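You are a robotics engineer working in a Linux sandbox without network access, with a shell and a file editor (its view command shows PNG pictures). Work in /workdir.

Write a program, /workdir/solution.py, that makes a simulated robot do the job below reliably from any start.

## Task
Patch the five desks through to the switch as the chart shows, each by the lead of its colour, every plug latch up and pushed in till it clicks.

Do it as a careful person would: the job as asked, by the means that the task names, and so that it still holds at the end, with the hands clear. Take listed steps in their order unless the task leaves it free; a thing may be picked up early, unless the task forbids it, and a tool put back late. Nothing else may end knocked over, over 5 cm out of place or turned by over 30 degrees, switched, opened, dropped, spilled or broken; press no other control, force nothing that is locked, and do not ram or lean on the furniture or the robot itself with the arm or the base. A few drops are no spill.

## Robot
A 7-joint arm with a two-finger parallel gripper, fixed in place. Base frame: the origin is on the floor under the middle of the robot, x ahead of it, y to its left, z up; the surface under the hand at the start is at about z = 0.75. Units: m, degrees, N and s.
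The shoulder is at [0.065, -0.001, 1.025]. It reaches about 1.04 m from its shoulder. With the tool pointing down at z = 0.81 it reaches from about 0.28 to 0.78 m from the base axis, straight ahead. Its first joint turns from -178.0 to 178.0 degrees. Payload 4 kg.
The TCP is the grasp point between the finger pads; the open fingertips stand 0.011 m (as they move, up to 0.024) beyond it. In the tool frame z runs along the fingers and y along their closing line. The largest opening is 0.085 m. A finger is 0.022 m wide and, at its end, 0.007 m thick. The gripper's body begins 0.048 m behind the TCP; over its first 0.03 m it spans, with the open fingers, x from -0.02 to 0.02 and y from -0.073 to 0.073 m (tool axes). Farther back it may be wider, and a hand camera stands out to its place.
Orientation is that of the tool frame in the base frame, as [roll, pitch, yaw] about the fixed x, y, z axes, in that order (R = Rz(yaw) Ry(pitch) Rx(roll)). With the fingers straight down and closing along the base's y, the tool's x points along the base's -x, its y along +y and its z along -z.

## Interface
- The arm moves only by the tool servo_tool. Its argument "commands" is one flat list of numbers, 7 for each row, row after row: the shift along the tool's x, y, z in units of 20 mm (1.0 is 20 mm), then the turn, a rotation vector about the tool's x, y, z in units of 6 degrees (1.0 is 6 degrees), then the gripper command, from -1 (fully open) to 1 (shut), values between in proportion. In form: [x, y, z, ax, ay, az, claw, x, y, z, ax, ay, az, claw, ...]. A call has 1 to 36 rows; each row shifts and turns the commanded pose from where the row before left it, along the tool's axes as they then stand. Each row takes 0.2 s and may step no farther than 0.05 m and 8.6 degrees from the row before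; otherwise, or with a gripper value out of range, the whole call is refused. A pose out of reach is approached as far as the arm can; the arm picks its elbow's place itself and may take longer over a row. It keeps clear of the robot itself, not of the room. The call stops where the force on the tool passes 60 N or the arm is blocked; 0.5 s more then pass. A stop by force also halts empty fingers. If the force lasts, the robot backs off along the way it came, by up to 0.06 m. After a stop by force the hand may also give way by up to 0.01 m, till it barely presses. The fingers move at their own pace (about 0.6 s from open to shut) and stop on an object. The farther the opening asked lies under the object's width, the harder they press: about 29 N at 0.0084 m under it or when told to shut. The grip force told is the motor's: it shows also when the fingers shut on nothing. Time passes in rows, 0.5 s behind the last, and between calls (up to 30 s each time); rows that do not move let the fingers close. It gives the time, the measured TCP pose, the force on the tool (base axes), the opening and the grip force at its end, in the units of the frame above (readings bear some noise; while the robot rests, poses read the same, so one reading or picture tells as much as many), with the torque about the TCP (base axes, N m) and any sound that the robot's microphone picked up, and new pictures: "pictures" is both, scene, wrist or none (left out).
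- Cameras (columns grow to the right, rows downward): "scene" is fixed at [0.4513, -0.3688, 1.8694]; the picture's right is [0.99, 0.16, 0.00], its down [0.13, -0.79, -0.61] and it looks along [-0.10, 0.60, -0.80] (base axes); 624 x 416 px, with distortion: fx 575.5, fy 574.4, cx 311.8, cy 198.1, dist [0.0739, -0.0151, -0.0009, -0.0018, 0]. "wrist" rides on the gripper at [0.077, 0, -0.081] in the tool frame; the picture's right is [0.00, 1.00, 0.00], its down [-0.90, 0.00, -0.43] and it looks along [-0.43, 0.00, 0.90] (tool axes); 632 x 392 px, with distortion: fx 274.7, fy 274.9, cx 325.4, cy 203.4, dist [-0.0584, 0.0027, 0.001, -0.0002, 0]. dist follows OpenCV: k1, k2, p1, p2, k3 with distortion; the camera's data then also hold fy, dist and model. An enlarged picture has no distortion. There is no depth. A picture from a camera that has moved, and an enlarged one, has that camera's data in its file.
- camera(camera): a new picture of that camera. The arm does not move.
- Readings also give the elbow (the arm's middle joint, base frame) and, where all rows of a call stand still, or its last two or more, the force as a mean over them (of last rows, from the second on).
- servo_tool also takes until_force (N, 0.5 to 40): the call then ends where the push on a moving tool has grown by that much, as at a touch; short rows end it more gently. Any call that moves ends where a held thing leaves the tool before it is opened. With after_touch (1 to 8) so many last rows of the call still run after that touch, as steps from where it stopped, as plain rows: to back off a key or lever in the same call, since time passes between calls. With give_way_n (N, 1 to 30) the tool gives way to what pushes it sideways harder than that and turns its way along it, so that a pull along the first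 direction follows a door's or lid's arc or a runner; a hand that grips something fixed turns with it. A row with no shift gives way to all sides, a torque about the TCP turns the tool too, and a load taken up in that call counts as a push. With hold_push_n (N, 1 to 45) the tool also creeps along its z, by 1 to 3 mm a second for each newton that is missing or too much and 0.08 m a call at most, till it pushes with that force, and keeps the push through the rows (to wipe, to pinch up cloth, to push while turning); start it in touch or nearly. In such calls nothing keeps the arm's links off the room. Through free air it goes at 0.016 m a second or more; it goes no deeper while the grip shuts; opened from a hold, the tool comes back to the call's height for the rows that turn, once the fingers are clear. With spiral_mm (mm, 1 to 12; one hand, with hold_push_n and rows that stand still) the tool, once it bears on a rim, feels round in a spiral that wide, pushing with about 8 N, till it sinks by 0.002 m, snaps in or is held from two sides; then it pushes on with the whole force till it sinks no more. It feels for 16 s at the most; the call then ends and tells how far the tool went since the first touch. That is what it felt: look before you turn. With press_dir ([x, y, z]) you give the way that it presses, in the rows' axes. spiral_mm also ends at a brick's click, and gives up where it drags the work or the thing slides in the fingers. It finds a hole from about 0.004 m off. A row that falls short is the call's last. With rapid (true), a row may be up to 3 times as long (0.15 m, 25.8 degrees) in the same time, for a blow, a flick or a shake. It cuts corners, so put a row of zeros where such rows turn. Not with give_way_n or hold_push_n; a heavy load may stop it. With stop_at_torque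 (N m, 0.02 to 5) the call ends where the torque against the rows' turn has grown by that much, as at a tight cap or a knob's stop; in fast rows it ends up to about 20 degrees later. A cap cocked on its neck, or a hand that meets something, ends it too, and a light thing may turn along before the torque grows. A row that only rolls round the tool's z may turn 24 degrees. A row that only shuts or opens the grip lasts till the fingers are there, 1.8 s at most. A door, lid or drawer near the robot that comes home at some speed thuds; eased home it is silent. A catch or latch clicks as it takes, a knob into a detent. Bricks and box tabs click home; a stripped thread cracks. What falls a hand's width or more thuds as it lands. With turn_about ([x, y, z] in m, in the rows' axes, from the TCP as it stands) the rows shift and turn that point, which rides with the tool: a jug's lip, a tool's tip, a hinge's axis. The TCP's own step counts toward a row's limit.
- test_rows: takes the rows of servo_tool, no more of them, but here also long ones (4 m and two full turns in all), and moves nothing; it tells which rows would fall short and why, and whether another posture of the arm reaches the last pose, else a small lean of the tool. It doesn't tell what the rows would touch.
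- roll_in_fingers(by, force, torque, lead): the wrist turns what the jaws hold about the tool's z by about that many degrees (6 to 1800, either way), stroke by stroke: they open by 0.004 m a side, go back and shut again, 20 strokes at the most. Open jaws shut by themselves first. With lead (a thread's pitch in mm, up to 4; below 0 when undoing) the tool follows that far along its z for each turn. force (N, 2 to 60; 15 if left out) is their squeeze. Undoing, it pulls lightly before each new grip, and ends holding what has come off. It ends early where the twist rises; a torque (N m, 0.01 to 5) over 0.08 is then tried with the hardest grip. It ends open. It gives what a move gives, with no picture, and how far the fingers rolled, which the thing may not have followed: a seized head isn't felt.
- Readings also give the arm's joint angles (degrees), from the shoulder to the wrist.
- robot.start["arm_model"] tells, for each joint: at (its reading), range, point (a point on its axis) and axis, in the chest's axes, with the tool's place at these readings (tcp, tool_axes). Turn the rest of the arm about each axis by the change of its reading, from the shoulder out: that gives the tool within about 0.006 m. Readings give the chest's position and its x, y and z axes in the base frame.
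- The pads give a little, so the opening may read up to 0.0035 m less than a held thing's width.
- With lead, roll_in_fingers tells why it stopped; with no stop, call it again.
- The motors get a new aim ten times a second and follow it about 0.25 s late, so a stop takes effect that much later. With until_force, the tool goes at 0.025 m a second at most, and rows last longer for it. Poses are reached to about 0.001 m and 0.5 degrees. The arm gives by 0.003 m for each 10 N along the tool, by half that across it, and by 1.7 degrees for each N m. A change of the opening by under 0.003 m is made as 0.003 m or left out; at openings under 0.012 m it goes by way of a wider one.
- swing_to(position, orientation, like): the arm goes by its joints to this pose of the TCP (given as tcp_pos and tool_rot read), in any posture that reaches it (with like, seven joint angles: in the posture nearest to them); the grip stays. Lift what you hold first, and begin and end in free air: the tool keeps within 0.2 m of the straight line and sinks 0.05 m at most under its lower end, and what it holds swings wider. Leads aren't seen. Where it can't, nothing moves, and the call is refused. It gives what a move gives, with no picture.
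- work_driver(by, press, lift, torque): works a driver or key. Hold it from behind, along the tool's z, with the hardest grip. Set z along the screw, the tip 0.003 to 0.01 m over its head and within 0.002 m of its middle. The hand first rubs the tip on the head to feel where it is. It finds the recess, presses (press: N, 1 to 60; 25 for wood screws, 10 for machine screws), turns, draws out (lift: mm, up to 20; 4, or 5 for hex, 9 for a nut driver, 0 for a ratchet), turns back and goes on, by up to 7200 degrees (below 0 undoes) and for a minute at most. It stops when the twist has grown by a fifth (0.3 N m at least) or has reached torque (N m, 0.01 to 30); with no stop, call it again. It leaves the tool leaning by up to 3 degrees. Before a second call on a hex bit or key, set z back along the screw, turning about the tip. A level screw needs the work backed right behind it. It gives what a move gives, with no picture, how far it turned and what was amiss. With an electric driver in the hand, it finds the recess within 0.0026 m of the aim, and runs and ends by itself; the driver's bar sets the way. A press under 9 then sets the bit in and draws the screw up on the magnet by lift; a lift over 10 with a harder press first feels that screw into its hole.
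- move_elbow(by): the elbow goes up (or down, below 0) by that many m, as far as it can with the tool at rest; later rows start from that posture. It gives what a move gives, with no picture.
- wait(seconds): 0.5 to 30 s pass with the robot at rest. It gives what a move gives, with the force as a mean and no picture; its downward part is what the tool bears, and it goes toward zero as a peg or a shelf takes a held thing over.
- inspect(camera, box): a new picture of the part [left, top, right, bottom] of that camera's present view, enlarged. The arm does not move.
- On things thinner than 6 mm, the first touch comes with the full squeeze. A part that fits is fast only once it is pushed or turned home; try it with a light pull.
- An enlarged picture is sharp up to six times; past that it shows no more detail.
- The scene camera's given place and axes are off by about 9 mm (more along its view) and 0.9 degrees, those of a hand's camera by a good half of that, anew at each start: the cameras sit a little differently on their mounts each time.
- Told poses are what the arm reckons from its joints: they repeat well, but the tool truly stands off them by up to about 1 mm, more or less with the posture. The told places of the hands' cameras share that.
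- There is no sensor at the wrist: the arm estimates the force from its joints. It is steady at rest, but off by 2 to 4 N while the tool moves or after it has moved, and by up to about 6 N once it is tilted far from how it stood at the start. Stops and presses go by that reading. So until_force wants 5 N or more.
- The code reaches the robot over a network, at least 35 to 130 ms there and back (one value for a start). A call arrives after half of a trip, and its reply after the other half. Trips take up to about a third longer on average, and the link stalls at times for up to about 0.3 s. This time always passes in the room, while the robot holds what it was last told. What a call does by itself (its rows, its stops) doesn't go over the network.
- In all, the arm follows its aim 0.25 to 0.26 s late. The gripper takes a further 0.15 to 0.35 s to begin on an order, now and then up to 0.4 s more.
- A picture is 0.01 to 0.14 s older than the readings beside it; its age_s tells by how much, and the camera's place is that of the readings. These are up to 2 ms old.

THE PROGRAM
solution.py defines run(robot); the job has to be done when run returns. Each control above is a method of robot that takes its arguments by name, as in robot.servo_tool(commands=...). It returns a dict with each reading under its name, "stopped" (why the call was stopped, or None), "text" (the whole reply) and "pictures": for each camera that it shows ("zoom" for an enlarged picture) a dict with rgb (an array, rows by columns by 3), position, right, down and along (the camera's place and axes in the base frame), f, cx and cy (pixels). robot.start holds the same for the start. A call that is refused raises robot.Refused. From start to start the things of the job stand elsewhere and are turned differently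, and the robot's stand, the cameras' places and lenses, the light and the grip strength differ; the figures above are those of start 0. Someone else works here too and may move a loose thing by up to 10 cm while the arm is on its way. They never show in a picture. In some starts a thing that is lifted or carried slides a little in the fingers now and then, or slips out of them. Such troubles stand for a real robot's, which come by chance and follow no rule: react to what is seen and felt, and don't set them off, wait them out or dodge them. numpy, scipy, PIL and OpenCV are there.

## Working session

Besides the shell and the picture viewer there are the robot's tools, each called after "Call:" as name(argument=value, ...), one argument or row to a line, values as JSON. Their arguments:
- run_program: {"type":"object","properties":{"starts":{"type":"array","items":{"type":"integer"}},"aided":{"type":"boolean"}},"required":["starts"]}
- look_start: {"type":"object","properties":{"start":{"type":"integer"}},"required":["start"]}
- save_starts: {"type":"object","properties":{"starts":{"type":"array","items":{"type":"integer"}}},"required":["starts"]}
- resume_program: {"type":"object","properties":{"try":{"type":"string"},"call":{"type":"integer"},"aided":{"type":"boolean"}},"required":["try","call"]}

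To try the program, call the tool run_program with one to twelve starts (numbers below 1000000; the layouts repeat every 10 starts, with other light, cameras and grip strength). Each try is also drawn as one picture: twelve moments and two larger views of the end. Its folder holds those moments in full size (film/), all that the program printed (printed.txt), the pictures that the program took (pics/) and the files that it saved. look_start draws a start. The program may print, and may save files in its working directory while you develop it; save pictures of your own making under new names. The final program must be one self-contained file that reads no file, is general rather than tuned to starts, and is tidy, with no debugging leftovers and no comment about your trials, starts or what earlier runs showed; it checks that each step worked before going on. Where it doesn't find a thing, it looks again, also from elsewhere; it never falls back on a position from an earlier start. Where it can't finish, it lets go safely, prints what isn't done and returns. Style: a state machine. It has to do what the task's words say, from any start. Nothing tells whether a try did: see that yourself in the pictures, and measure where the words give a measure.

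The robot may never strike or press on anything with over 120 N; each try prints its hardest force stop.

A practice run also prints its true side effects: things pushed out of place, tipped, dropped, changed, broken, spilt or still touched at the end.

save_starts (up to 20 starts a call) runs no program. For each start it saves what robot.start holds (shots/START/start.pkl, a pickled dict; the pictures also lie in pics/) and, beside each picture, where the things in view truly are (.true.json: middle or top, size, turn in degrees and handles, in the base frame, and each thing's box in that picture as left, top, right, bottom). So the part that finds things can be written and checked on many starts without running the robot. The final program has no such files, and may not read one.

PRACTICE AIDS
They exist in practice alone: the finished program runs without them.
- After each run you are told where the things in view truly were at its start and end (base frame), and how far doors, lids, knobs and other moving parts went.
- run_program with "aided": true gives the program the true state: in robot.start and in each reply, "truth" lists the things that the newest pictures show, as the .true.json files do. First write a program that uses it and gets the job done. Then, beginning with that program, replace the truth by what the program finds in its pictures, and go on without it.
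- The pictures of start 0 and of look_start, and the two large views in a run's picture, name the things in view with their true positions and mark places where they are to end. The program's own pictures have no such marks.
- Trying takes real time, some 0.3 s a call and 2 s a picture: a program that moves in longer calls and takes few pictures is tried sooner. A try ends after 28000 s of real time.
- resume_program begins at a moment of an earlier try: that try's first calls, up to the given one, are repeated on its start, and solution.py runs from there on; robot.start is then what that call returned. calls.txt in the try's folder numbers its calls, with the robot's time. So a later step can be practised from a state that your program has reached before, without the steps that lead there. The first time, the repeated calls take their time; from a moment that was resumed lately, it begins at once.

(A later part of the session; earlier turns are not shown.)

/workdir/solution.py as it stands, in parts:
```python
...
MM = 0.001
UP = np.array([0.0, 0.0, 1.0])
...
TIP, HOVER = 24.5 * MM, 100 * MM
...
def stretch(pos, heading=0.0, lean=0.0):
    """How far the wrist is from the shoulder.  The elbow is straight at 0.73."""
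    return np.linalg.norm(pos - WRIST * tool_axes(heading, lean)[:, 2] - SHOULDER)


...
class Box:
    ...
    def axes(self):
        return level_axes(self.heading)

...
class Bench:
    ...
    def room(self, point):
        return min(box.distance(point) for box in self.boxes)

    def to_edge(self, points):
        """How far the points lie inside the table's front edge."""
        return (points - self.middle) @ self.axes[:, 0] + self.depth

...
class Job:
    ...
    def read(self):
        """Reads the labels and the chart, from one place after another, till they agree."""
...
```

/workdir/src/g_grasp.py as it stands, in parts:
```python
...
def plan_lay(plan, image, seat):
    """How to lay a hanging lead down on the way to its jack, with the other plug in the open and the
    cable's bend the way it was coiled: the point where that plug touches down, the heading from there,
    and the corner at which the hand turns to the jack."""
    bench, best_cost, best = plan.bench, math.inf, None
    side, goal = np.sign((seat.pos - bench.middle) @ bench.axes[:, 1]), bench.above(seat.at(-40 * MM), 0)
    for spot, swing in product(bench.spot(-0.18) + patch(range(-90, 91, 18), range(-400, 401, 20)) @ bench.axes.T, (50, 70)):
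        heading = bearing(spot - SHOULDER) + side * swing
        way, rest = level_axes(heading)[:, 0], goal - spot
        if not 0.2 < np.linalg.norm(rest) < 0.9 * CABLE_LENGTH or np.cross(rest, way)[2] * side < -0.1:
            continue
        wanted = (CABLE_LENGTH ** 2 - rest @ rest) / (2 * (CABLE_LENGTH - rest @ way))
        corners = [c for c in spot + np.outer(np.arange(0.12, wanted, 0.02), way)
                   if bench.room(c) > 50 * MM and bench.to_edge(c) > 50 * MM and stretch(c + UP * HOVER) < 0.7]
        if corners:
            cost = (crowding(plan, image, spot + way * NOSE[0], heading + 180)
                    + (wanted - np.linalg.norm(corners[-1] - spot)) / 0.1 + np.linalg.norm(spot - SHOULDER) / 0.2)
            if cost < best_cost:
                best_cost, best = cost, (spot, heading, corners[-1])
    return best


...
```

```bash
cd /workdir; cat src/b_arm.py src/f_plug.py
```

```text
class Arm:
    """Absolute moves on top of the robot's relative rows."""

    def __init__(self, robot):
        self.robot = robot
        self.claw = -1.0
        self.heard = ""
        self.note(robot.start)
        self.aim_here()

    def note(self, reply):
        self.pos = np.array(reply["tcp_pos"], float)
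        self.axes = Rotation.from_euler("xyz", reply["tool_rot"], degrees=True).as_matrix()
        self.force = np.array(reply["contact_force"], float)
        self.gap = reply["finger_gap"]
        self.joints = reply["joint angles"]
        self.stopped = reply["stopped"]
        self.fell_short = any(key.startswith("out of reach") for key in reply)
        self.heard += str(reply.get("heard") or "")

    def aim_here(self):
        self.aim, self.aim_axes = self.pos.copy(), self.axes.copy()

    @property
    def heading(self):
        return bearing(self.aim_axes[:, 1]) - 90

    @property
    def lean(self):
        z = self.aim_axes[:, 2]
        return math.degrees(math.atan2(z @ level_axes(self.heading)[:, 0], -z[2]))

    def follow(self, poses, rest=1, **options):
        """Runs through the poses, one row each.  True if nothing stopped the move."""
        while poses:
            batch, poses = poses[:34], poses[34:]
            rows, pos, axes = [], self.aim, self.aim_axes
            for to, to_axes in batch:
                turn = Rotation.from_matrix(axes.T @ to_axes).as_rotvec(degrees=True)
                rows += [*(axes.T @ (to - pos) / 0.02), *(turn / 6), self.claw]
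                pos, axes = to, to_axes
            if not poses:
                rows += [0, 0, 0, 0, 0, 0, self.claw] * rest
            self.note(self.robot.servo_tool(commands=[float(r) for r in rows], **options))
            if self.stopped and "row's line" in self.stopped:
                way = unit(pos - self.aim)
                self.aim = self.aim + way * ((self.pos - self.aim) @ way)
                return False
            if self.stopped or self.fell_short:
                self.aim_here()
                return False
            self.aim, self.aim_axes = pos.copy(), axes.copy()
        if np.linalg.norm(self.force) < 6:
            # The commanded pose isn't reported; unloaded readings scatter round it.
            slip = Rotation.from_matrix(self.aim_axes.T @ self.axes).as_rotvec()
            self.aim = self.aim + 0.3 * (self.pos - self.aim)
            self.aim_axes = self.aim_axes @ Rotation.from_rotvec(0.3 * slip).as_matrix()
        return True

    def line(self, to, axes=None, step=0.03, **options):
        """A straight move, with at most a small turn."""
        axes = self.aim_axes if axes is None else axes
        turn = Rotation.from_matrix(self.aim_axes.T @ axes).as_rotvec()
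        n = max(1, math.ceil(np.linalg.norm(to - self.aim) / step),
                math.ceil(math.degrees(np.linalg.norm(turn)) / 5))
        return self.follow([(self.aim + (to - self.aim) * s,
                             self.aim_axes @ Rotation.from_rotvec(turn * s).as_matrix())
                            for s in np.arange(1, n + 1) / n], **options)

    def turn_to(self, to, heading):
        """The turn to that pose which doesn't pass the heading that faces the robot."""
        before, after = bearing(self.aim - SHOULDER), bearing(to - SHOULDER)
        return wrap(heading - after) - wrap(self.heading - before) + wrap(after - before)

    def travel(self, to, heading, lean=0.0, step=0.04, spin=7.5, **options):
        """A move with any turn."""
        turn, tilt = self.turn_to(to, heading), lean - self.lean
        roll = Rotation.from_matrix(tool_axes(self.heading, self.lean).T @ self.aim_axes)
        angle = math.hypot(turn, tilt) + math.degrees(roll.magnitude())
        n = max(1, math.ceil(np.linalg.norm(to - self.aim) / step), math.ceil(angle / spin))
        return self.follow([(self.aim + (to - self.aim) * s,
                             tool_axes(self.heading + turn * s, self.lean + tilt * s)
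                             @ Rotation.from_rotvec(roll.as_rotvec() * (1 - s)).as_matrix())
                            for s in np.arange(1, n + 1) / n], rest=2, **options)

    def rise_to(self, z, step=0.03):
        return self.aim[2] >= z or self.line(np.append(self.aim[:2], z), step=step, rest=0)

    def touch(self, way, force=6.0):
        """Moves along `way` till it meets something.  True if it did."""
        return not self.line(self.aim + way, step=4 * MM, rest=0, until_force=force)

    def open_to(self, gap):
        claw = 1 - 2 * gap / FULL_GAP
        if claw != self.claw:
            self.claw = claw
            self.follow([(self.aim, self.aim_axes)], rest=0)

    def press(self, way, force, rows, **options):
        """Pushes along `way` (base axes) with a steady force."""
        if self.follow([(self.aim, self.aim_axes)] * rows, rest=0, hold_push_n=force,
                       press_dir=[float(v) for v in self.aim_axes.T @ way], **options):
            self.aim = self.aim + way * ((self.pos - self.aim - GIVE * self.force) @ way)

    def relax(self, way):
        """Takes a push along `way` off."""
        self.line(self.aim + way * (GIVE * self.force @ way), step=6 * MM)

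    def reset_posture(self):
        """Elbow up, and the last joint mid-range when the camera is behind the fingers."""
        azimuth = bearing(self.pos - SHOULDER)
        first = 1 if self.joints[2] > 0 else -1
        for reach, height, lean in ((0.42, 1.12, 0), (0.5, 1.15, 20), (0.35, 1.2, 10), (0.58, 1.25, 50)):
            for side in (first, -first):
                pos = SHOULDER * [1, 1, 0] + level_axes(azimuth) @ [reach, 0, height]
                rot = Rotation.from_matrix(tool_axes(azimuth, lean)).as_euler("xyz", degrees=True)
                like = [azimuth + side * 20, 25, side * 30, 85, side * 160, -75, 0]
                try:
                    self.note(self.robot.swing_to(position=pos.tolist(), orientation=rot.tolist(), like=like))
                except self.robot.Refused:
                    continue
                self.aim_here()
                if self.joints[5] < 0:
                    return True
        return False

    def raise_elbow(self):
        try:
            self.note(self.robot.move_elbow(by=0.3))
        except self.robot.Refused:
            pass


BARE, HIDDEN = -1, -2
LINK = 4 * MM


class Palette:
    """Tells the leads apart by the hues that the chart gives them."""

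    def __init__(self, white, hues):
        self.white, self.hues = white, np.array(hues)

    def classify(self, view):
        """For each pixel the lead that it shows, or BARE."""
        hue, saturation, chroma = colour_of(cv2.GaussianBlur(view.rgb, (0, 0), 0.7), self.white)
        off = np.abs(wrap(hue[..., None] - self.hues))
        lead = off.argmin(2)
        # Green is the palest lead, and shadows tend to blue.
        least = np.where(np.abs(self.hues - 140) < 40, 0.2, 0.3)[lead]
        vivid = (off.min(2) < 30) & (saturation > least) & (chroma > 0.07)
        leads = np.full(lead.shape, BARE, np.int16)
        for k in range(len(self.hues)):
            own = np.where(vivid & (lead == k), chroma, 0)
            leads[own > 0.48 * cv2.dilate(own, np.ones((7, 7)))] = k
        return leads


def paint_hull(image, pixels, value):
    hull = cv2.convexHull(np.clip(pixels, -5000, 5000).round().astype(np.int32))
    cv2.fillConvexPoly(image, hull, value)


def block(middle, axes, low, high):
    """The eight corners of a cuboid that is given in local coordinates."""
    return middle + np.array([[x, y, z] for x in (low[0], high[0]) for y in (low[1], high[1])
                              for z in (low[2], high[2])]) @ axes.T


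def patch(xs, ys):
    """A level grid of points, given in millimetres."""
    return np.stack(np.meshgrid(xs, ys, [0.0], indexing="ij"), -1).reshape(-1, 3) * MM


@dataclass(eq=False)
class Plug:
    lead: int
    pos: np.ndarray
    axes: np.ndarray
    score: float = 0.0
    cable: np.ndarray = None
    unseen: float = 0.0

    @property
    def heading(self):
        return bearing(self.axes[:, 0])

    def at(self, x, y=0.0, z=0.0):
        return self.pos + self.axes @ [x, y, z]

    def hull(self, margin=0.0):
        return block(self.pos, self.axes, np.array([TAIL, -BOOT[1], -BOOT[2]]) - margin,
                     np.array([NOSE[0], BOOT[1], BOOT[2]]) + margin)


class Plan:
    """The table from above: which lead lies where."""

    def __init__(self, views, palette, bench, seated, middle, axes, reach, cell):
        self.bench, self.seated = bench, seated
        self.middle, self.axes, self.cell = bench.above(middle, 7 * MM), axes, cell
        xs, ys = (np.arange(-r, r, cell) for r in reach)
        self.corner = np.array([xs[0], ys[0]])
        points = grid(self.middle, axes[:, 0], xs, axes[:, 1], ys)
        self.leads = np.full(points.shape[:2], HIDDEN, np.int16)
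        for view in views:
            leads = palette.classify(view)
            for solid in [box.corners() for box in bench.boxes] + [plug.hull(1.5 * MM) for plug in seated]:
                paint_hull(leads, view.project(solid), HIDDEN)
            pixels = view.project(points).astype(np.float32)
            seen = cv2.remap(leads, pixels[..., 0], pixels[..., 1], cv2.INTER_NEAREST, borderValue=HIDDEN)
            self.leads = np.where(self.leads == HIDDEN, seen, self.leads)
        behind = (points - bench.middle) @ bench.axes[:, 0] > BOX_DEPTH
        self.leads[behind] = self.leads[[0, -1]] = self.leads[:, [0, -1]] = HIDDEN

    def cells(self, points):
        return ((np.asarray(points) - self.middle) @ self.axes[:, :2] - self.corner) / self.cell

    def points(self, rows_and_columns):
        return self.middle + (self.corner + rows_and_columns[..., ::-1] * self.cell) @ self.axes[:, :2].T

    def lookup(self, points, image=None):
        image = self.leads if image is None else image
        column, row = np.moveaxis(np.round(self.cells(points)).astype(int), -1, 0)
        return image[np.clip(row, 0, image.shape[0] - 1), np.clip(column, 0, image.shape[1] - 1)]

    def mask(self, chosen, blur):
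        return cv2.GaussianBlur(np.float32(chosen), (0, 0), blur / self.cell)

    def search(self, lead):
        """The plugs of one lead: a coloured boot, its tail behind, and no colour beside or ahead."""
        def share(xs, ys, image):
            return np.array([self.lookup(spots[:, None] + patch(xs, ys) @ level_axes(heading).T, image).mean(1)
                             for heading in headings])

        own = self.mask(self.leads == lead, 0.9 * MM)
        maybe = own + 0.5 * self.mask((self.leads != lead) & (self.leads >= 0), 0.9 * MM)
        size, stride = round(11 * MM / self.cell), round(1.5 * MM / self.cell)
        likely = (cv2.blur(maybe, (size, size)) > 0.62) & (cv2.blur(own, (2 * size, 2 * size)) > 0.2)
        spots, headings = self.points(np.argwhere(likely[::stride, ::stride]) * stride), np.arange(0, 360, 5)
        if not len(spots):
            return []
        flanks = np.sort([0.5 * share((-9, -3, 3, 9), [side * 10], own) + 0.3 * share((-19, -23), [side * 6.5], own)
                          for side in (1, -1)], axis=0)
        scores = (share(range(-10, 11, 4), (-5.5, -2, 2, 5.5), maybe) + 0.4 * share(range(-30, -13, 3), (-1, 1), maybe)
                  - 0.5 * share((15.5, 19, 23, 27), (-4, 0, 4), own) - 0.8 * flanks[0] - 0.2 * flanks[1]) / 1.4
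        plugs = []
        while scores.max() > 0.58:
            turn, spot = np.unravel_index(scores.argmax(), scores.shape)
            plugs.append(Plug(lead, spots[spot] - UP * MM, level_axes(headings[turn]), scores.max()))
            local = (spots - spots[spot]) @ plugs[-1].axes
            scores[:, (np.abs(local[:, 0]) < 24 * MM) & (np.abs(local[:, 1]) < 10 * MM)] = 0
        return plugs

    def trace(self, lead, start, heading=None):
        """The course of a cable from a point on it, followed under others, up to a boot or as far as it shows."""
        own, filled = self.mask(self.leads == lead, 1.5 * MM), self.mask(self.leads != BARE, 1.5 * MM)
        gain = 1.3 * np.clip(2 * own - 0.6, 0, 1) + 1.1 * filled - 1.3
        boots = ndimage.distance_transform_edt(ndimage.distance_transform_edt(own > 0.5) * self.cell < 6.2 * MM) * self.cell < 5 * MM
        start, turns = np.append(start[:2], self.middle[2]), np.radians([-24, -13, -6, 0, 6, 13, 24])
        if heading is None:
            paths, angles = np.tile(start, (18, 1, 1)), np.radians(np.arange(0, 360, 20))
        else:
            paths = (start + np.outer(np.arange(-3, 4) * MM, level_axes(heading)[:, 1]))[:, None]
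            angles = np.full(len(paths), math.radians(heading))
        scores, in_boot, best_score, best = np.zeros(len(paths)), np.zeros(len(paths)), 0, paths[3]
        for n in range(round(1.08 * CABLE_LENGTH / LINK)):
            parent = np.repeat(np.arange(len(paths)), len(turns))
            turn = np.tile(turns, len(paths))
            angles = angles[parent] + turn
            ends = paths[parent, -1] + LINK * np.column_stack([np.cos(angles), np.sin(angles), 0 * angles])
            in_boot = in_boot[parent] + ((in_boot[parent] > 0) | self.lookup(ends, boots) & (n > 6))
            scores = scores[parent] + self.lookup(ends, gain) - np.where(in_boot, 30, 3) * turn ** 2 - 100 * (in_boot > 6)
            order = np.argsort(-scores)
            kinds = np.column_stack([ends[order, :2] / (2 * MM), angles[order] / 0.2]).round()
            keep = order[np.sort(np.unique(kinds, axis=0, return_index=True)[1])[:120]]
            paths = np.concatenate([paths[parent[keep]], ends[keep, None]], 1)
            angles, scores, in_boot = angles[keep], scores[keep], in_boot[keep]
            if scores[0] > best_score:
                best_score, best = scores[0], paths[0]
            if scores[0] < best_score - 25:
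                break
            if n > 12:
                column, row = self.cells(paths[0, -12]).round().astype(int)
                spent = gain[max(row - 3, 0):max(row + 4, 0), max(column - 3, 0):max(column + 4, 0)]
                spent[:] = np.minimum(spent, -0.2)
        return best

    def whole_course(self, lead):
        """The course of a cable, traced both ways from its longest piece."""
        parts, count = ndimage.label(self.leads == lead)
        if not count:
            return []
        windows = ndimage.find_objects(parts)
        cells = np.argwhere(parts == 1 + max(range(count), key=lambda k: sum(side.stop - side.start for side in windows[k])))
        half = self.trace(lead, self.points(cells[len(cells) // 2]))
        return half if len(half) < 13 else np.vstack([half[:-10:-1], self.trace(lead, half[-10], bearing(half[-13] - half[-9]))])

    def loose_plugs(self, lead):
        """The free ends of a lead, each with the course of its cable.  An end that doesn't look
        like a plug, as under other cables or over the table's edge, has the score zero."""
        def end_of(course, unseen):
            way = unit(course[-6] - course[-11])
            near = [p for p in plugs if np.linalg.norm(p.pos[:2] - course[-2, :2]) < 25 * MM and p.axes[:, 0] @ way > 0.5
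                    and np.linalg.norm(course[-20:] - p.at(TAIL), axis=1).min() < 6 * MM]
            plug = near[0] if near else Plug(lead, self.bench.above(course[-3], BOOT[2]), level_axes(bearing(way)))
            tail = np.linalg.norm(course[-20:] - plug.at(TAIL), axis=1)[::-1].argmin()
            return Plug(lead, plug.pos, plug.axes, plug.score, course[::-1][tail:], 0 if near else max(unseen, 0))

        plugs = self.search(lead)
        ends = [plug for plug in self.seated if plug.lead == lead]
        seated = len(ends)
        for plug in plugs:
            if plug.score > 0.74 and len(ends) < 2:
                plug.cable = self.trace(lead, plug.at(TAIL), plug.heading + 180)
                if len(plug.cable) > 12 or plug.score > 0.85:
                    ends.append(plug)
        if len(ends) < 2:
            course = self.trace(lead, ends[0].at(TAIL), ends[0].heading + 180) if ends else []
            whole = self.whole_course(lead) if len(course) * LINK < 0.85 * CABLE_LENGTH else []
            if len(whole) > len(course) + 10:
                backward = ends and np.linalg.norm(whole[-1] - ends[0].pos) < np.linalg.norm(whole[0] - ends[0].pos)
                course = whole[::-1] if backward else whole
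            if len(course) > 24:
                unseen = (CABLE_LENGTH - len(course) * LINK) / (2 - len(ends))
                ends += [end_of(way, unseen) for way in (course, course[::-1])[:2 - len(ends)]]
        return ends[seated:]

    def lies_under(self, plug, lead):
        """How many millimetres of the plug's cable show the colour of another lead."""
        points = plug.cable[:-1, None] + np.diff(plug.cable, axis=0)[:, None] * np.arange(0, 1, MM / LINK)[:, None]
        return (self.lookup(points) == lead).sum() + (self.lookup(plug.pos + patch(range(-22, 31), [0]) @ plug.axes.T) == lead).sum()


def boot_shapes():
    """Points on the skin of the boot, of its tail and of the first bit of cable: three convex parts."""
    radius = 1.5 * MM
    ball = np.array([unit(np.array(v) - 1.0) for v in np.ndindex(3, 3, 3) if v != (1, 1, 1)]) * radius
    boot = (block(np.zeros(3), np.eye(3), radius - BOOT, BOOT - radius)[:, None] + ball).reshape(-1, 3)
    turn = np.linspace(0, 2 * np.pi, 16, endpoint=False)

    def ring(x, r):
        return np.column_stack([np.full(16, x), r * np.cos(turn), r * np.sin(turn)])

    return [boot, np.vstack([ring(-BOOT[0], 4.8 * MM), ring(TAIL, 3.2 * MM)]),
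            np.vstack([ring(TAIL, 2.3 * MM), ring(TAIL - 12 * MM, 2.3 * MM)])]


BOOT_SHAPES = boot_shapes()


def outside(pixels, shape):
    """How far the pixels lie outside the convex hull of the shape; below zero inside."""
    hull = shape[cv2.convexHull(shape.astype(np.float32), returnPoints=False)[:, 0]]
    edge = np.roll(hull, -1, 0) - hull
    normal = edge[:, ::-1] * [1, -1] / np.linalg.norm(edge, axis=1, keepdims=True)
    return (pixels @ normal.T - (hull * normal).sum(1)).max(1)


def fit_plug(view, leads, guess, spread, reach=2.5 * MM, nose=None, start=None):
    """Fits the plug's outline to that of its colour in the picture.  `spread` is how far the guess
    may be off (three shifts, three turns, in its own axes); `nose` may give the pixel of the middle
    of its tip's upper edge.  The score is the share of the boot's outline that the picture bears out."""
    def posed(x):
        return Plug(guess.lead, guess.at(*x[:3]), guess.axes @ Rotation.from_rotvec(x[3:6]).as_matrix())

    def distances(x, pixels):
        plug = posed(x)
        return np.min([outside(pixels, view.project(plug.pos + s @ plug.axes.T)) for s in BOOT_SHAPES], 0) * pixel + x[6]

    def residuals(x, pixels, limit):
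        misses = np.tanh(distances(x, pixels) / limit) * limit / (0.2 * MM) * math.sqrt(pixel / (8 * MM))
        parts = [misses, x[:6] / spread, [x[6] / (0.3 * MM)]]
        if nose is not None:
            parts.append((view.project(posed(x).at(NOSE[0], 0, NOSE[2])) - nose) * pixel / (0.07 * MM))
        return np.concatenate(parts)

    own = np.uint8(leads == guess.lead)
    outlines, _ = cv2.findContours(cv2.morphologyEx(own, cv2.MORPH_CLOSE, np.ones((3, 3))), cv2.RETR_LIST, cv2.CHAIN_APPROX_NONE)
    if not outlines:
        return Plug(guess.lead, guess.pos, guess.axes)
    rim = np.concatenate(outlines)[:, 0]
    foreign = cv2.dilate(np.uint8((leads >= 0) & (leads != guess.lead)), np.ones((5, 5)))
    rim = rim[(foreign[rim[:, 1], rim[:, 0]] == 0) & (rim > 0).all(1) & (rim < np.array(own.shape[::-1]) - 1).all(1)].astype(float)
    pixel = (guess.pos - view.pos) @ view.axes[:, 2] / view.f
    x = np.zeros(7)
    if start is not None:
        x[:6] = *((start.pos - guess.pos) @ guess.axes), *Rotation.from_matrix(guess.axes.T @ start.axes).as_rotvec()
    for limit in (reach, reach / 2, 0.6 * MM):
        near = rim[np.abs(distances(x, rim)) < 1.5 * limit]
        x = least_squares(residuals, x, args=(near, limit), x_scale=[MM, MM, MM, 0.05, 0.05, 0.05, MM], max_nfev=12).x
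    plug = posed(x)
    outline = cv2.convexHull(view.project(plug.pos + BOOT_SHAPES[0] @ plug.axes.T).astype(np.float32))
    on_boot = np.abs(outside(rim, outline[:, 0].astype(float)) * pixel + x[6]) < 0.5 * MM
    plug.score = on_boot.sum() / cv2.arcLength(outline, True)
    return plug


def latch_notch(view, leads, plug):
    """How deep the grey latch reaches into the boot's colour, seen from above."""
    xs, ys = np.arange(6, 16, 0.1) * MM, np.array([-4.5, -4, -3.5, -1, 0, 1, 3.5, 4, 4.5]) * MM
    own = view.sample(grid(plug.at(0, 0, BOOT[2]), plug.axes[:, 0], xs, plug.axes[:, 1], ys), np.float32(leads == plug.lead))
    front = np.array([xs[np.nonzero(row > 0.5)[0][-1]] if row.max() > 0.5 else xs[0] for row in own])
    left, middle, right = np.median(front.reshape(3, 3), 1)
    return min(left, right) - middle


def nose_tip(view, plug):
    """The middle of the tip's upper edge in the picture, where it stands out against a dark box."""
    grey = view.rgb.mean(2)
    top, (ahead, left, _) = plug.at(0, 0, NOSE[2]), plug.axes.T
    steps, inside = np.arange(-3.5, 3.5, 0.05) * MM, np.arange(-4.5, 4.6, 0.5) * MM
    profile = view.sample(grid(top, ahead, NOSE[0] + steps, left, inside), grey).mean(0)
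    if profile[:20].mean() < 1.4 * profile.min():
        return None
    tip = NOSE[0] + edge_between(ndimage.gaussian_filter1d(profile, 2), steps)
    steps, inside = np.arange(-1.2, 1.2, 0.03) * MM, tip - np.arange(1, 4, 0.25) * MM
    corners = []
    for side in (left, -left):
        profile = view.sample(grid(top, side, NOSE[1] + steps, ahead, inside), grey).mean(0)
        corners.append(top + ahead * tip + side * (NOSE[1] + edge_between(ndimage.gaussian_filter1d(profile, 2), steps)))
    return view.project(np.mean(corners, 0))


def locate_jack(view, box, index):
    """The middle of the jack's opening in this picture, or None if it isn't there to be seen."""
    def pattern(y, z):
        frame = (np.abs(y) < FRAME_SIZE[0] / 2) & (np.abs(z + JACK_HEIGHT - FRAME_HEIGHT) < FRAME_SIZE[1] / 2)
        opening = (np.abs(y) < 6.55 * MM) & (np.abs(z) < 4.55 * MM)
        notch = (np.abs(y) < 2.85 * MM) & (np.abs(z - 6.6 * MM) < 1.3 * MM)
        return cv2.GaussianBlur(np.float32(frame & ~opening & ~notch), (0, 0), 1.5)

    cell, play = 0.1 * MM, 40
    ys, zs = np.arange(-75 - play, 76 + play) * cell, np.arange(-20 - play, 119 + play) * cell
    seen = view.sample(grid(box.port(index), box.axes[:, 1], ys, UP, zs), np.log(view.rgb.mean(2) + 8))
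    likeness = cv2.matchTemplate(seen, pattern(*np.meshgrid(ys[play:-play], zs[play:-play])), cv2.TM_CCOEFF_NORMED)
    _, best, _, (column, row) = cv2.minMaxLoc(likeness)
    return box.port(index) + (box.axes[:, 1] * (column - play) + UP * (row - play)) * cell if best > 0.6 else None
```

```bash
cd /workdir; cat src/c_cam.py dev/hook.py dev/trace.py dev/x3.py dev/b.sh dev/brief.py; grep -n "class Bench" -A62 src/d_box.py; ls runs | tail -30
```

```text
class View:
    """An undistorted picture with its camera; `mount` corrects the camera's told place."""

    def __init__(self, picture, mount):
        self.picture = picture
        self.rgb = np.asarray(picture["rgb"], np.float32)
        told = np.column_stack([picture["right"], picture["down"], picture["along"]])
        self.told = np.array(picture["position"], float), told
        self.f, self.centre = picture["f"], np.array([picture["cx"], picture["cy"]])
        self.remount(mount)

    def remount(self, mount):
        pos, axes = self.told
        self.pos, self.axes = pos + axes @ mount[:3], axes @ Rotation.from_rotvec(mount[3:]).as_matrix()

    def project(self, points):
        local = (np.asarray(points) - self.pos) @ self.axes
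        return self.centre + self.f * local[..., :2] / np.maximum(local[..., 2:], 1e-3)

    def shows(self, points, margin=0):
        pixels = self.project(points)
        return ((pixels >= margin) & (pixels <= np.array(self.rgb.shape[1::-1]) - 1 - margin)).all(-1)

    def rays(self, pixels):
        flat = (np.asarray(pixels, float) - self.centre) / self.f
        return np.concatenate([flat, np.ones_like(flat[..., :1])], -1) @ self.axes.T

    def on_level(self, pixels, z):
        rays = self.rays(pixels)
        return self.pos + rays * (z - self.pos[2]) / np.minimum(rays[..., 2:], -1e-3)

    def sample(self, points, image=None):
        """The picture's values at a grid of points; zero where they lie outside it."""
        pixels = self.project(points).astype(np.float32)
        return cv2.remap(self.rgb if image is None else image, pixels[..., 0], pixels[..., 1], cv2.INTER_LINEAR)


def grid(origin, across, xs, down, ys):
    return origin + np.asarray(xs)[None, :, None] * across + np.asarray(ys)[:, None, None] * down


class Eye:
    """The wrist camera."""

    def __init__(self, robot, arm):
        self.robot, self.arm = robot, arm
        self.mount = np.zeros(6)
        first = robot.start["pictures"]["wrist"]
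        told = View(first, self.mount)
        self.offset, self.turn = arm.axes.T @ (told.pos - arm.pos), arm.axes.T @ told.axes
        self.f, self.centre, self.k1 = told.f, told.centre, first.get("dist", [0])[0]
        self.size = np.array(told.rgb.shape[1::-1])

    def shoot(self, points=None, margin=6):
        """A picture, enlarged to just hold the points."""
        corner, span = np.zeros(2), self.size
        if points is not None:
            pos, axes = self.arm.pos + self.arm.axes @ self.offset, self.arm.axes @ self.turn
            local = (np.reshape(points, (-1, 3)) - pos) @ axes - self.mount[:3]
            local = local @ Rotation.from_rotvec(self.mount[3:]).as_matrix()
            flat = np.clip(local[:, :2] / np.maximum(local[:, 2:], 1e-3), -1.4, 1.4)
            pixels = self.centre + self.f * flat * (1 + self.k1 * (flat ** 2).sum(1, keepdims=True))
            low, high = pixels.min(0) - margin, pixels.max(0) + margin
            span = self.size * np.clip(((high - low) / self.size).max(), 1 / 6, 1)
            corner = np.clip((low + high - span) / 2, 0, self.size - span)
        reply = self.robot.inspect(camera="wrist", box=[int(v) for v in (*corner, *(corner + span))])
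        return View(reply["pictures"]["zoom"], self.mount)

    def face(self, point, heading, lean, distance, slant=15.0):
        """Stands the camera `distance` from the point, seeing it `slant` degrees ahead of the fingers' line."""
        sight = tool_axes(heading, lean + slant)[:, 2]
        return self.arm.travel(point - sight * distance - tool_axes(heading, lean) @ self.offset, heading, lean)




# ---------------------------------------------------------------- development only
import pickle, time
_notes = None
def note(*w):
    global _notes
    if _notes is None: _notes = open('notes.txt', 'w')
    print(*w, file=_notes, flush=True)
class Spy:
    def __init__(s, robot):
        s._r = robot; s.start = robot.start; s.Refused = robot.Refused; s.n = 0; s.truth = robot.start.get('truth'); s.last = robot.start; s.tag=''; s.part = 0; s.log = open('log00.pkl', 'wb')
    def __getattr__(s, name):
        def call(**k):
            rep = getattr(s._r, name)(**k); s.n += 1
            if 'tcp_pos' in rep: s.last = rep
            if rep.get('pictures') and 'truth' in rep: s.truth = rep['truth']
            if s.log.tell() > 25e6: s.part += 1; s.log = open(f'log{s.part:02d}.pkl', 'wb')
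            pickle.dump((s.n, name, k, s.tag, {a: b for a, b in rep.items() if a != 'text'}), s.log); s.log.flush()
            if rep['stopped'] and 'as much as was asked' not in rep['stopped']: note(f'   [{s.n}] STOP', rep['stopped'][:110])
            if rep.get('heard') and rep['heard'] != 'snap': note(f'   [{s.n}] heard', rep['heard'], rep.get('contact_force'))
            if any(a.startswith('out of reach') for a in rep): note(f'   [{s.n}] SHORT', [str(b)[:90] for a, b in rep.items() if a.startswith('out of reach')])
            return rep
        return call
np.set_printoptions(precision=4, suppress=True, linewidth=200)
def _fmt(x):
    if isinstance(x, Plug):
        r = Rotation.from_matrix(x.axes).as_euler('ZYX', degrees=True)
        return f'P{x.lead}({x.pos[0]:.4f},{x.pos[1]:.4f},{x.pos[2]:.4f} y{r[0]:.1f} p{r[1]:.1f} r{r[2]:.1f} s{x.score:.2f})'
    if isinstance(x, Grasp): return f'G(gap{x.gap*1e3:.0f} roll{np.degrees(np.arcsin(x.axes[2,1])):.0f} run{x.run_up*1e3:.0f})'
    if isinstance(x, tuple): return ' '.join(_fmt(y) for y in x)
    if isinstance(x, np.ndarray): return str(np.round(x, 1 if np.abs(x).max() > 0.9 else 4))
    if isinstance(x, (float, np.floating)): return f'{x:.4f}'
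    return str(x).replace('\n', '')
class Dev(Job):
    def say(s, *w): note('   ', f'[{s.robot.n}]', *[_fmt(x) for x in w])
    def recover(s, state, trouble):
        import traceback; note('    EXC', traceback.format_exc().strip().split('\n')[-1]); open('exc.txt', 'a').write(traceback.format_exc())
        return Job.recover(s, state, trouble)
    def step(s, state):
        s.robot.tag = state.name
        pickle.dump((s.robot.n, state.name, {k: (dict(v.__dict__) if isinstance(v, Plug) else v) for k, v in s.__dict__.items() if k in ('plug', 'held', 'jack')},
                     [(k.lead, s.boxes.index(k.box), k.index, k.filled, k is getattr(s, 'socket', None)) for k in s.sockets]), s.states); s.states.flush()
        new = Job.step(s, state)
        if state is State.CHOOSE and new not in (State.CHECK, State.CHOOSE): note(f'[{s.robot.n}] t={s.robot.last["time_s"]:.0f}', new.name, s.socket.name, _fmt(s.plug))
        if state is State.READ and new is State.CHOOSE:
            pickle.dump((s.eye.mount, [(b.foot, b.heading) for b in s.boxes], s.palette.white, s.palette.hues, s.bench.depth), open('cal.pkl', 'wb'))
        if state in (State.INSPECT, State.ALIGN) and s.robot.truth:
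            ref = s.plug if state is State.INSPECT else s.in_hand()
            c = [t for t in s.robot.truth if 'plug' in t['name'] and t['name'].split()[0] == colour_name(s.palette.hues[ref.lead])]
            if c:
                t = min(c, key=lambda t: np.linalg.norm(t['centre'] - ref.pos))
                note('        truth-est', np.round((t['centre'] - ref.at(3.9e-3)) @ ref.axes * 1e3, 1), 'yaw', round(wrap(t['yaw'] + 90 - ref.heading), 1), 'tilt', t['tilt'], 'q', np.round(s.arm.joints).astype(int))
        if new.value != state.value + 1 and state not in (State.CHOOSE, State.TOW) and not (state is State.RELEASE and s.socket.filled) and not (state is State.GRIP and new is State.CARRY): note(f'    [{s.robot.n}] {state.name} -> {new.name}')
        return new
def run(robot):
    j = Dev(Spy(robot)); j.states = open('states.pkl', 'wb'); j.run(); note('time', j.robot.last['time_s'], 'calls', j.robot.n, 'rounds', j.rounds)
MAX_ROUNDS = 15
class X3(Dev):
    def peek(s): s.robot.camera(camera='scene')
    def hoist(s):
        travel = s.arm.travel
        def spy(*a, **k):
            r = travel(*a, **k); s.peek()
            if s.arm.stopped: s.robot.camera(camera='wrist')
            return r
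        s.arm.travel = spy
        try: return Dev.hoist(s)
        finally: del s.arm.travel
    def carry(s):
        new = Dev.carry(s)
        if new is State.SET_DOWN: s.peek(); s.robot.camera(camera='wrist')
        return new
    def check(s): return State.RETIRE
def run(robot):
    j = X3(Spy(robot)); j.states = open('states.pkl', 'wb'); j.run(); note('time', j.robot.last['time_s'], 'calls', j.robot.n, 'rounds', j.rounds)
#!/bin/bash
cd /workdir; python3 dev/brief.py "$@" | sed 's/\[STOP stopped in row [0-9]*: it sank[^]]*\]//g; s/([0-9.,-]*) //; s/G(22 r-\?0 u0) //; s/ |n0\.[0-9]* k/ k/;s/ p-\?[0-2]\.[0-9] x-\?0\.[0-9] z-\?0\.[0-9]//; s/ 24\.5\]/]/g; s/ g1[34]\.[0-9]//; s/\( S-\?[0-9.]*k[0-9.]*\((s[0-9.]*)\)\?\)\{3,\}/ CHECKS/' | cut -c1-${W:-170}
import sys,re
for r in sys.argv[1:]:
    print('=====',r); line=''
    for l in open(f'/workdir/runs/{r}/notes.txt'):
        l=l.rstrip(); m=re.match(r'\[(\d+)\] t=(\d+) (\w+) (\w+) lead in (\w+) P\d\((.*?),(.*?),.*? y(\S+) .* s(\S+)\)',l)
        if m:
            if line: print(line)
            line=f'{m[1]} {m[3][:3]} {m[4][:3]}>{m[5]} ({float(m[6]):.3f},{float(m[7]):.3f}) {float(m[8]):.0f} s{m[9]}';continue
        s=re.sub(r'^\s*\[\d+\] ','',l).strip()
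        if s.startswith('near'):
            m=re.search(r's(\S+)\) notch (\S+) covered (\w+) (.*)',s); line+=f' |n{m[1]} k{float(m[2])*1e3:.1f}{" cov" if m[3]=="True" else ""} {m[4].replace("gap","").replace("roll","r").replace("run","u")}'
        elif s.startswith('truth-est'):
            m=re.match(r'truth-est \[(.*?)\] yaw (\S+) tilt (\S+)',s); v=[float(x) for x in m[1].split()]
            if max(map(abs,v))>1.7 or abs(float(m[2]))>2: line+=f' ERR{v} y{m[2]} t{m[3]}'
        elif s.startswith('touched'):
            w=s.split(); line+=f' h{float(w[1])*1e3:.0f}'+(f' g{float(w[3])*1e3:.1f}' if len(w)>3 else '')
        elif s.startswith('shut'): line+=f' g{float(s.split()[1])*1e3:.1f}'
        elif s.startswith('carried'):
            v=[float(x) for x in re.search(r'\[(.*?)\]',s)[1].split()]
            if max(map(abs,v))>4.5: line+=f' F{v}'
        elif s.startswith('align'):
            m=re.search(r' p(\S+) r\S+ s(\S+)\) \[(.*?)\] (\w+) (\[.*?\]|\w+) (\S+)',s); v=[round(float(x),1) for x in m[3].split()]
            line+=f' |a{m[2]} p{m[1]} x{v[0]} z{v[2]} k{float(m[6])*1e3:.1f}'+(' NONOSE' if m[4]=='False' else '')+(' NOJACK' if m[5]=='False' else '')
        elif s.startswith('met'): line+=f' m{float(s.split()[1])*1e3:.0f}'
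        elif s.startswith('pressed'): line+=f' P{s.split()[1]}'+('!' if 'snap' in s else '')
        elif s.startswith('home') or s.startswith('order') or s.startswith('calibrated'): pass
        elif s.startswith('lay'): line+=' '+re.sub(r'\s+',' ',s).replace(' 0. ]',']').replace('. ',' ').replace('[ ','[')
        elif s.startswith('spiral'): line+=f' sp{float(s.split()[1])*1e3:.0f}'
        elif s.startswith('seat'):
            m=re.search(r's(\S+)\) \[\s*(\S+)',s); line+=f' S{float(m[2]):.1f}k{float(s.split()[-1])*1e3:.1f}'+(f'(s{m[1]})' if float(m[1])<0.7 else '')
        elif s.startswith('tow'): line+=' tow'+(' None' if 'None' in s else re.sub(r'\s+',' ',s[3:]).replace(' 0.7748',''))
        elif s.startswith('chart') or s.startswith('File') or s.startswith('~') or s.startswith('^'): pass
        elif '->' in s: line+=' >'+s.split('-> ')[1][:6]
        else: line+=' ['+s[:90]+']'
    print(line)
82:class Bench:
83-    """The left and the right box, and the depth of the table in front of them."""
84-    boxes: list
85-    depth: float = 0.3
86-
87-    def __post_init__(self):
88-        self.middle = (self.boxes[0].foot + self.boxes[1].foot) / 2
89-        self.table, self.heading, self.axes = self.middle[2], self.boxes[0].heading, self.boxes[0].axes
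90-
91-    def spot(self, ahead, left=0.0, up=0.0):
92-        return self.middle + self.axes @ [ahead, left, up]
93-
94-    def above(self, point, height):
95-        return np.append(point[:2], self.table + height)
96-
97-    def room(self, point):
98-        return min(box.distance(point) for box in self.boxes)
99-
100-    def to_edge(self, points):
101-        """How far the points lie inside the table's front edge."""
102-        return (points - self.middle) @ self.axes[:, 0] + self.depth
103-
104-    def survey_table(self, view):
105-        """Notes where the table ends in front.  Returns its colour, which serves as the neutral one."""
106-        fronts = np.arange(0.05, 0.45, 2 * MM)
107-        points = grid(self.middle, self.axes[:, 1], np.arange(-0.3, 0.3, 5 * MM), -self.axes[:, 0], fronts)
108-        colours = ndimage.median_filter(np.median(view.sample(points), 1), (9, 1))
109-        steps = np.abs(np.log((colours[3:] + 8) / (colours[:-3] + 8))).max(1)
110-        self.depth = fronts[np.argmax((steps > 0.2) & (fronts[:-3] > 0.2) | (fronts[:-3] > 0.43)) + 2]
111-        return np.median(colours[fronts < 0.25], 0)
112-
113-
114-def find_boxes(view):
115-    """Rows of six labels at the height of a box's lid."""
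116-    spots = []
117-    for quad in bright_quads(view):
118-        corners = view.on_level(quad, TABLE_Z + BOX_HEIGHT)
119-        sides = np.sort(np.linalg.norm(corners - np.roll(corners, 1, 0), axis=1))
120-        fits = np.abs(sides / np.repeat(LABEL_SIZE[::-1], 2) - 1).max() < 0.25
121-        if fits and all(np.linalg.norm(corners.mean(0) - s) > 10 * MM for s in spots):
122-            spots.append(corners.mean(0))
123-    boxes = []
124-    for a in spots:
125-        for b in spots:
126-            if abs(np.linalg.norm(b - a) / (PITCH * (PORTS - 1)) - 1) > 0.08 or np.cross(b - a, a)[2] < 0:
127-                continue
128-            gaps = np.linalg.norm(np.linspace(a, b, PORTS)[:, None] - np.array(spots), axis=2).min(1)
129-            if (gaps < 5 * MM).sum() >= PORTS - 1:
130-                heading = bearing(b - a) + 90
131-                boxes.append(Box((a + b) / 2 - level_axes(heading) @ [LABEL_BACK, 0, BOX_HEIGHT], heading))
132-    return boxes
133-
134-
135-def calibrate(views, boxes, mount):
136-    """Fits the camera's mount and the boxes' places to the frames and labels in the views; each view
137-    may also stand a little off its told pose.  Returns the mount, the boxes, the marks seen on each
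138-    box and the typical miss in pixels."""
139-    shared = 7 + 3 * len(boxes)
140-
141-    def unpack(x):
142-        return [Box(np.array([*x[7 + 3 * k:9 + 3 * k], x[6]]), math.degrees(x[9 + 3 * k])) for k in range(len(boxes))]
143-
144-    def predict(x):
013_start29
013_start31
013_start36
013_start39
013_start6
013_start9
014_start1003
014_start1008
014_start40
014_start41
014_start42
014_start43
014_start44
014_start45
014_start46
014_start47
014_start48
014_start49
015_start1003
015_start1008
015_start40
015_start41
015_start42
015_start43
015_start44
015_start45
015_start46
015_start47
015_start48
015_start49
```

```bash
cd /workdir; python3 - <<'E'
import re
p='src/g_grasp.py'; s=open(p).read()
s=s.replace("""                   if bench.room(c) > 50 * MM and bench.to_edge(c) > 50 * MM and stretch(c + UP * HOVER) < 0.7]""",
"""                   if bench.room(c) > 50 * MM and bench.to_edge(c) > 50 * MM and stretch(c + UP * HOVER) < 0.7
                   and abs((c - bench.middle) @ bench.axes[:, 1]) < 0.44]""")
open(p,'w').write(s)
E
cat dev/t7.py; ./build.sh dev/hook.py dev/trace.py dev/x3.py; python3 -c "import ast;ast.parse(open('solution.py').read())"; ls tmp/ov | tr '\n' ' ' | cut -c1-600; cat shots/0/pics/*scene*.true.json 2>/dev/null | head -c 900
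```

```text
exec(open('/workdir/dev/lib.py').read())
import os
ims=[]
for r in sys.argv[1:]:
    name=r if os.path.exists(f'/workdir/tmp/ov/{r}.pkl') else sorted(os.path.basename(f)[:-4] for f in glob.glob(f'/workdir/tmp/ov/{r}_*.pkl'))[0]
    pl,socks,T,vs=load_ov(name);t0=time.process_time()
    j=Job.__new__(Job);j.plan=pl;j.bench=pl.bench;j.sockets=socks;j.snags=[];j.tries=Counter();j.rounds=0;j.searches=0;out=[];j.say=lambda *w:out.append(w)
    j.overview=lambda:pl;st=j.choose();t1=time.process_time()
    image=np.where(pl.leads==j.plug.lead,0,clutter(pl,[p for p in j.others if p.lead!=j.plug.lead]))
    spot,h,corner=plan_lay(pl,image,j.socket.seat());t2=time.process_time()
    print(name,out,st.name,round(winding(j.plug)),f'{t1-t0:.1f} {t2-t1:.1f}')
    im,px=top(vs,pl.bench.boxes);mark(im,px,j.plug);cv2.polylines(im,[px([spot,corner,j.socket.seat().pos]).astype(np.int32)],False,(255,0,255),2)
    ims.append(tagged(im,name[9:]))
mont(ims,3,540,240)
012_start0_028.pkl 012_start0_093.pkl 012_start0_122.pkl 012_start0_147.pkl 012_start0_177.pkl 012_start0_208.pkl 012_start0_238.pkl 012_start0_245.pkl 012_start0_261.pkl 012_start0_288.pkl 012_start0_306.pkl 012_start0_317.pkl 012_start0_333.pkl 012_start0_347.pkl 012_start0_368.pkl 012_start0_381.pkl 012_start0_397.pkl 012_start0_425.pkl 012_start0_450.pkl 012_start1_026.pkl 012_start1_052.pkl 012_start1_080.pkl 012_start1_105.pkl 012_start1_150.pkl 012_start1_168.pkl 012_start1_184.pkl 012_start1_199.pkl 012_start1_231.pkl 012_start1_262.pkl 012_start1_289.pkl 012_start1_321.pkl 012_start1_
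{"time_s": 0.0, "things": [{"name": "yellow patch lead", "centre": [0.587, 0.305, 0.753], "corners": [[0.474, 0.374, 0.756], [0.664, 0.212, 0.752], [0.689, 0.239, 0.752], [0.494, 0.411, 0.756]], "top_z": 0.756, "box": [370, 220, 466, 310]}, {"name": "yellow plug", "centre": [0.453, 0.385, 0.756], "size": [0.014, 0.012, 0.053], "yaw": 62.0, "tilt": 90, "foot_top_z": [0.75, 0.762], "box": [350, 219, 371, 234]}, {"name": "yellow plug", "centre": [0.472, 0.422, 0.756], "size": [0.014, 0.012, 0.053], "yaw": 62.0, "tilt": 90, "foot_top_z": [0.75, 0.762], "box": [360, 207, 381, 222]}, {"name": "blue patch lead", "centre": [0.447, 0.111, 0.753], "corners": [[0.502, 0.0, 0.752], [0.525, 0.015, 0.752], [0.389, 0.235, 0.756], [0.354, 0.212, 0.756]], "top_z": 0.756, "box": [307, 280, 382, 399]}, {"name": "blue plug", "centre": [0.34, 0.232, 0.756], "size": [0.014, 0.012, 0.053], "yaw": 34.0, "tilt":
```

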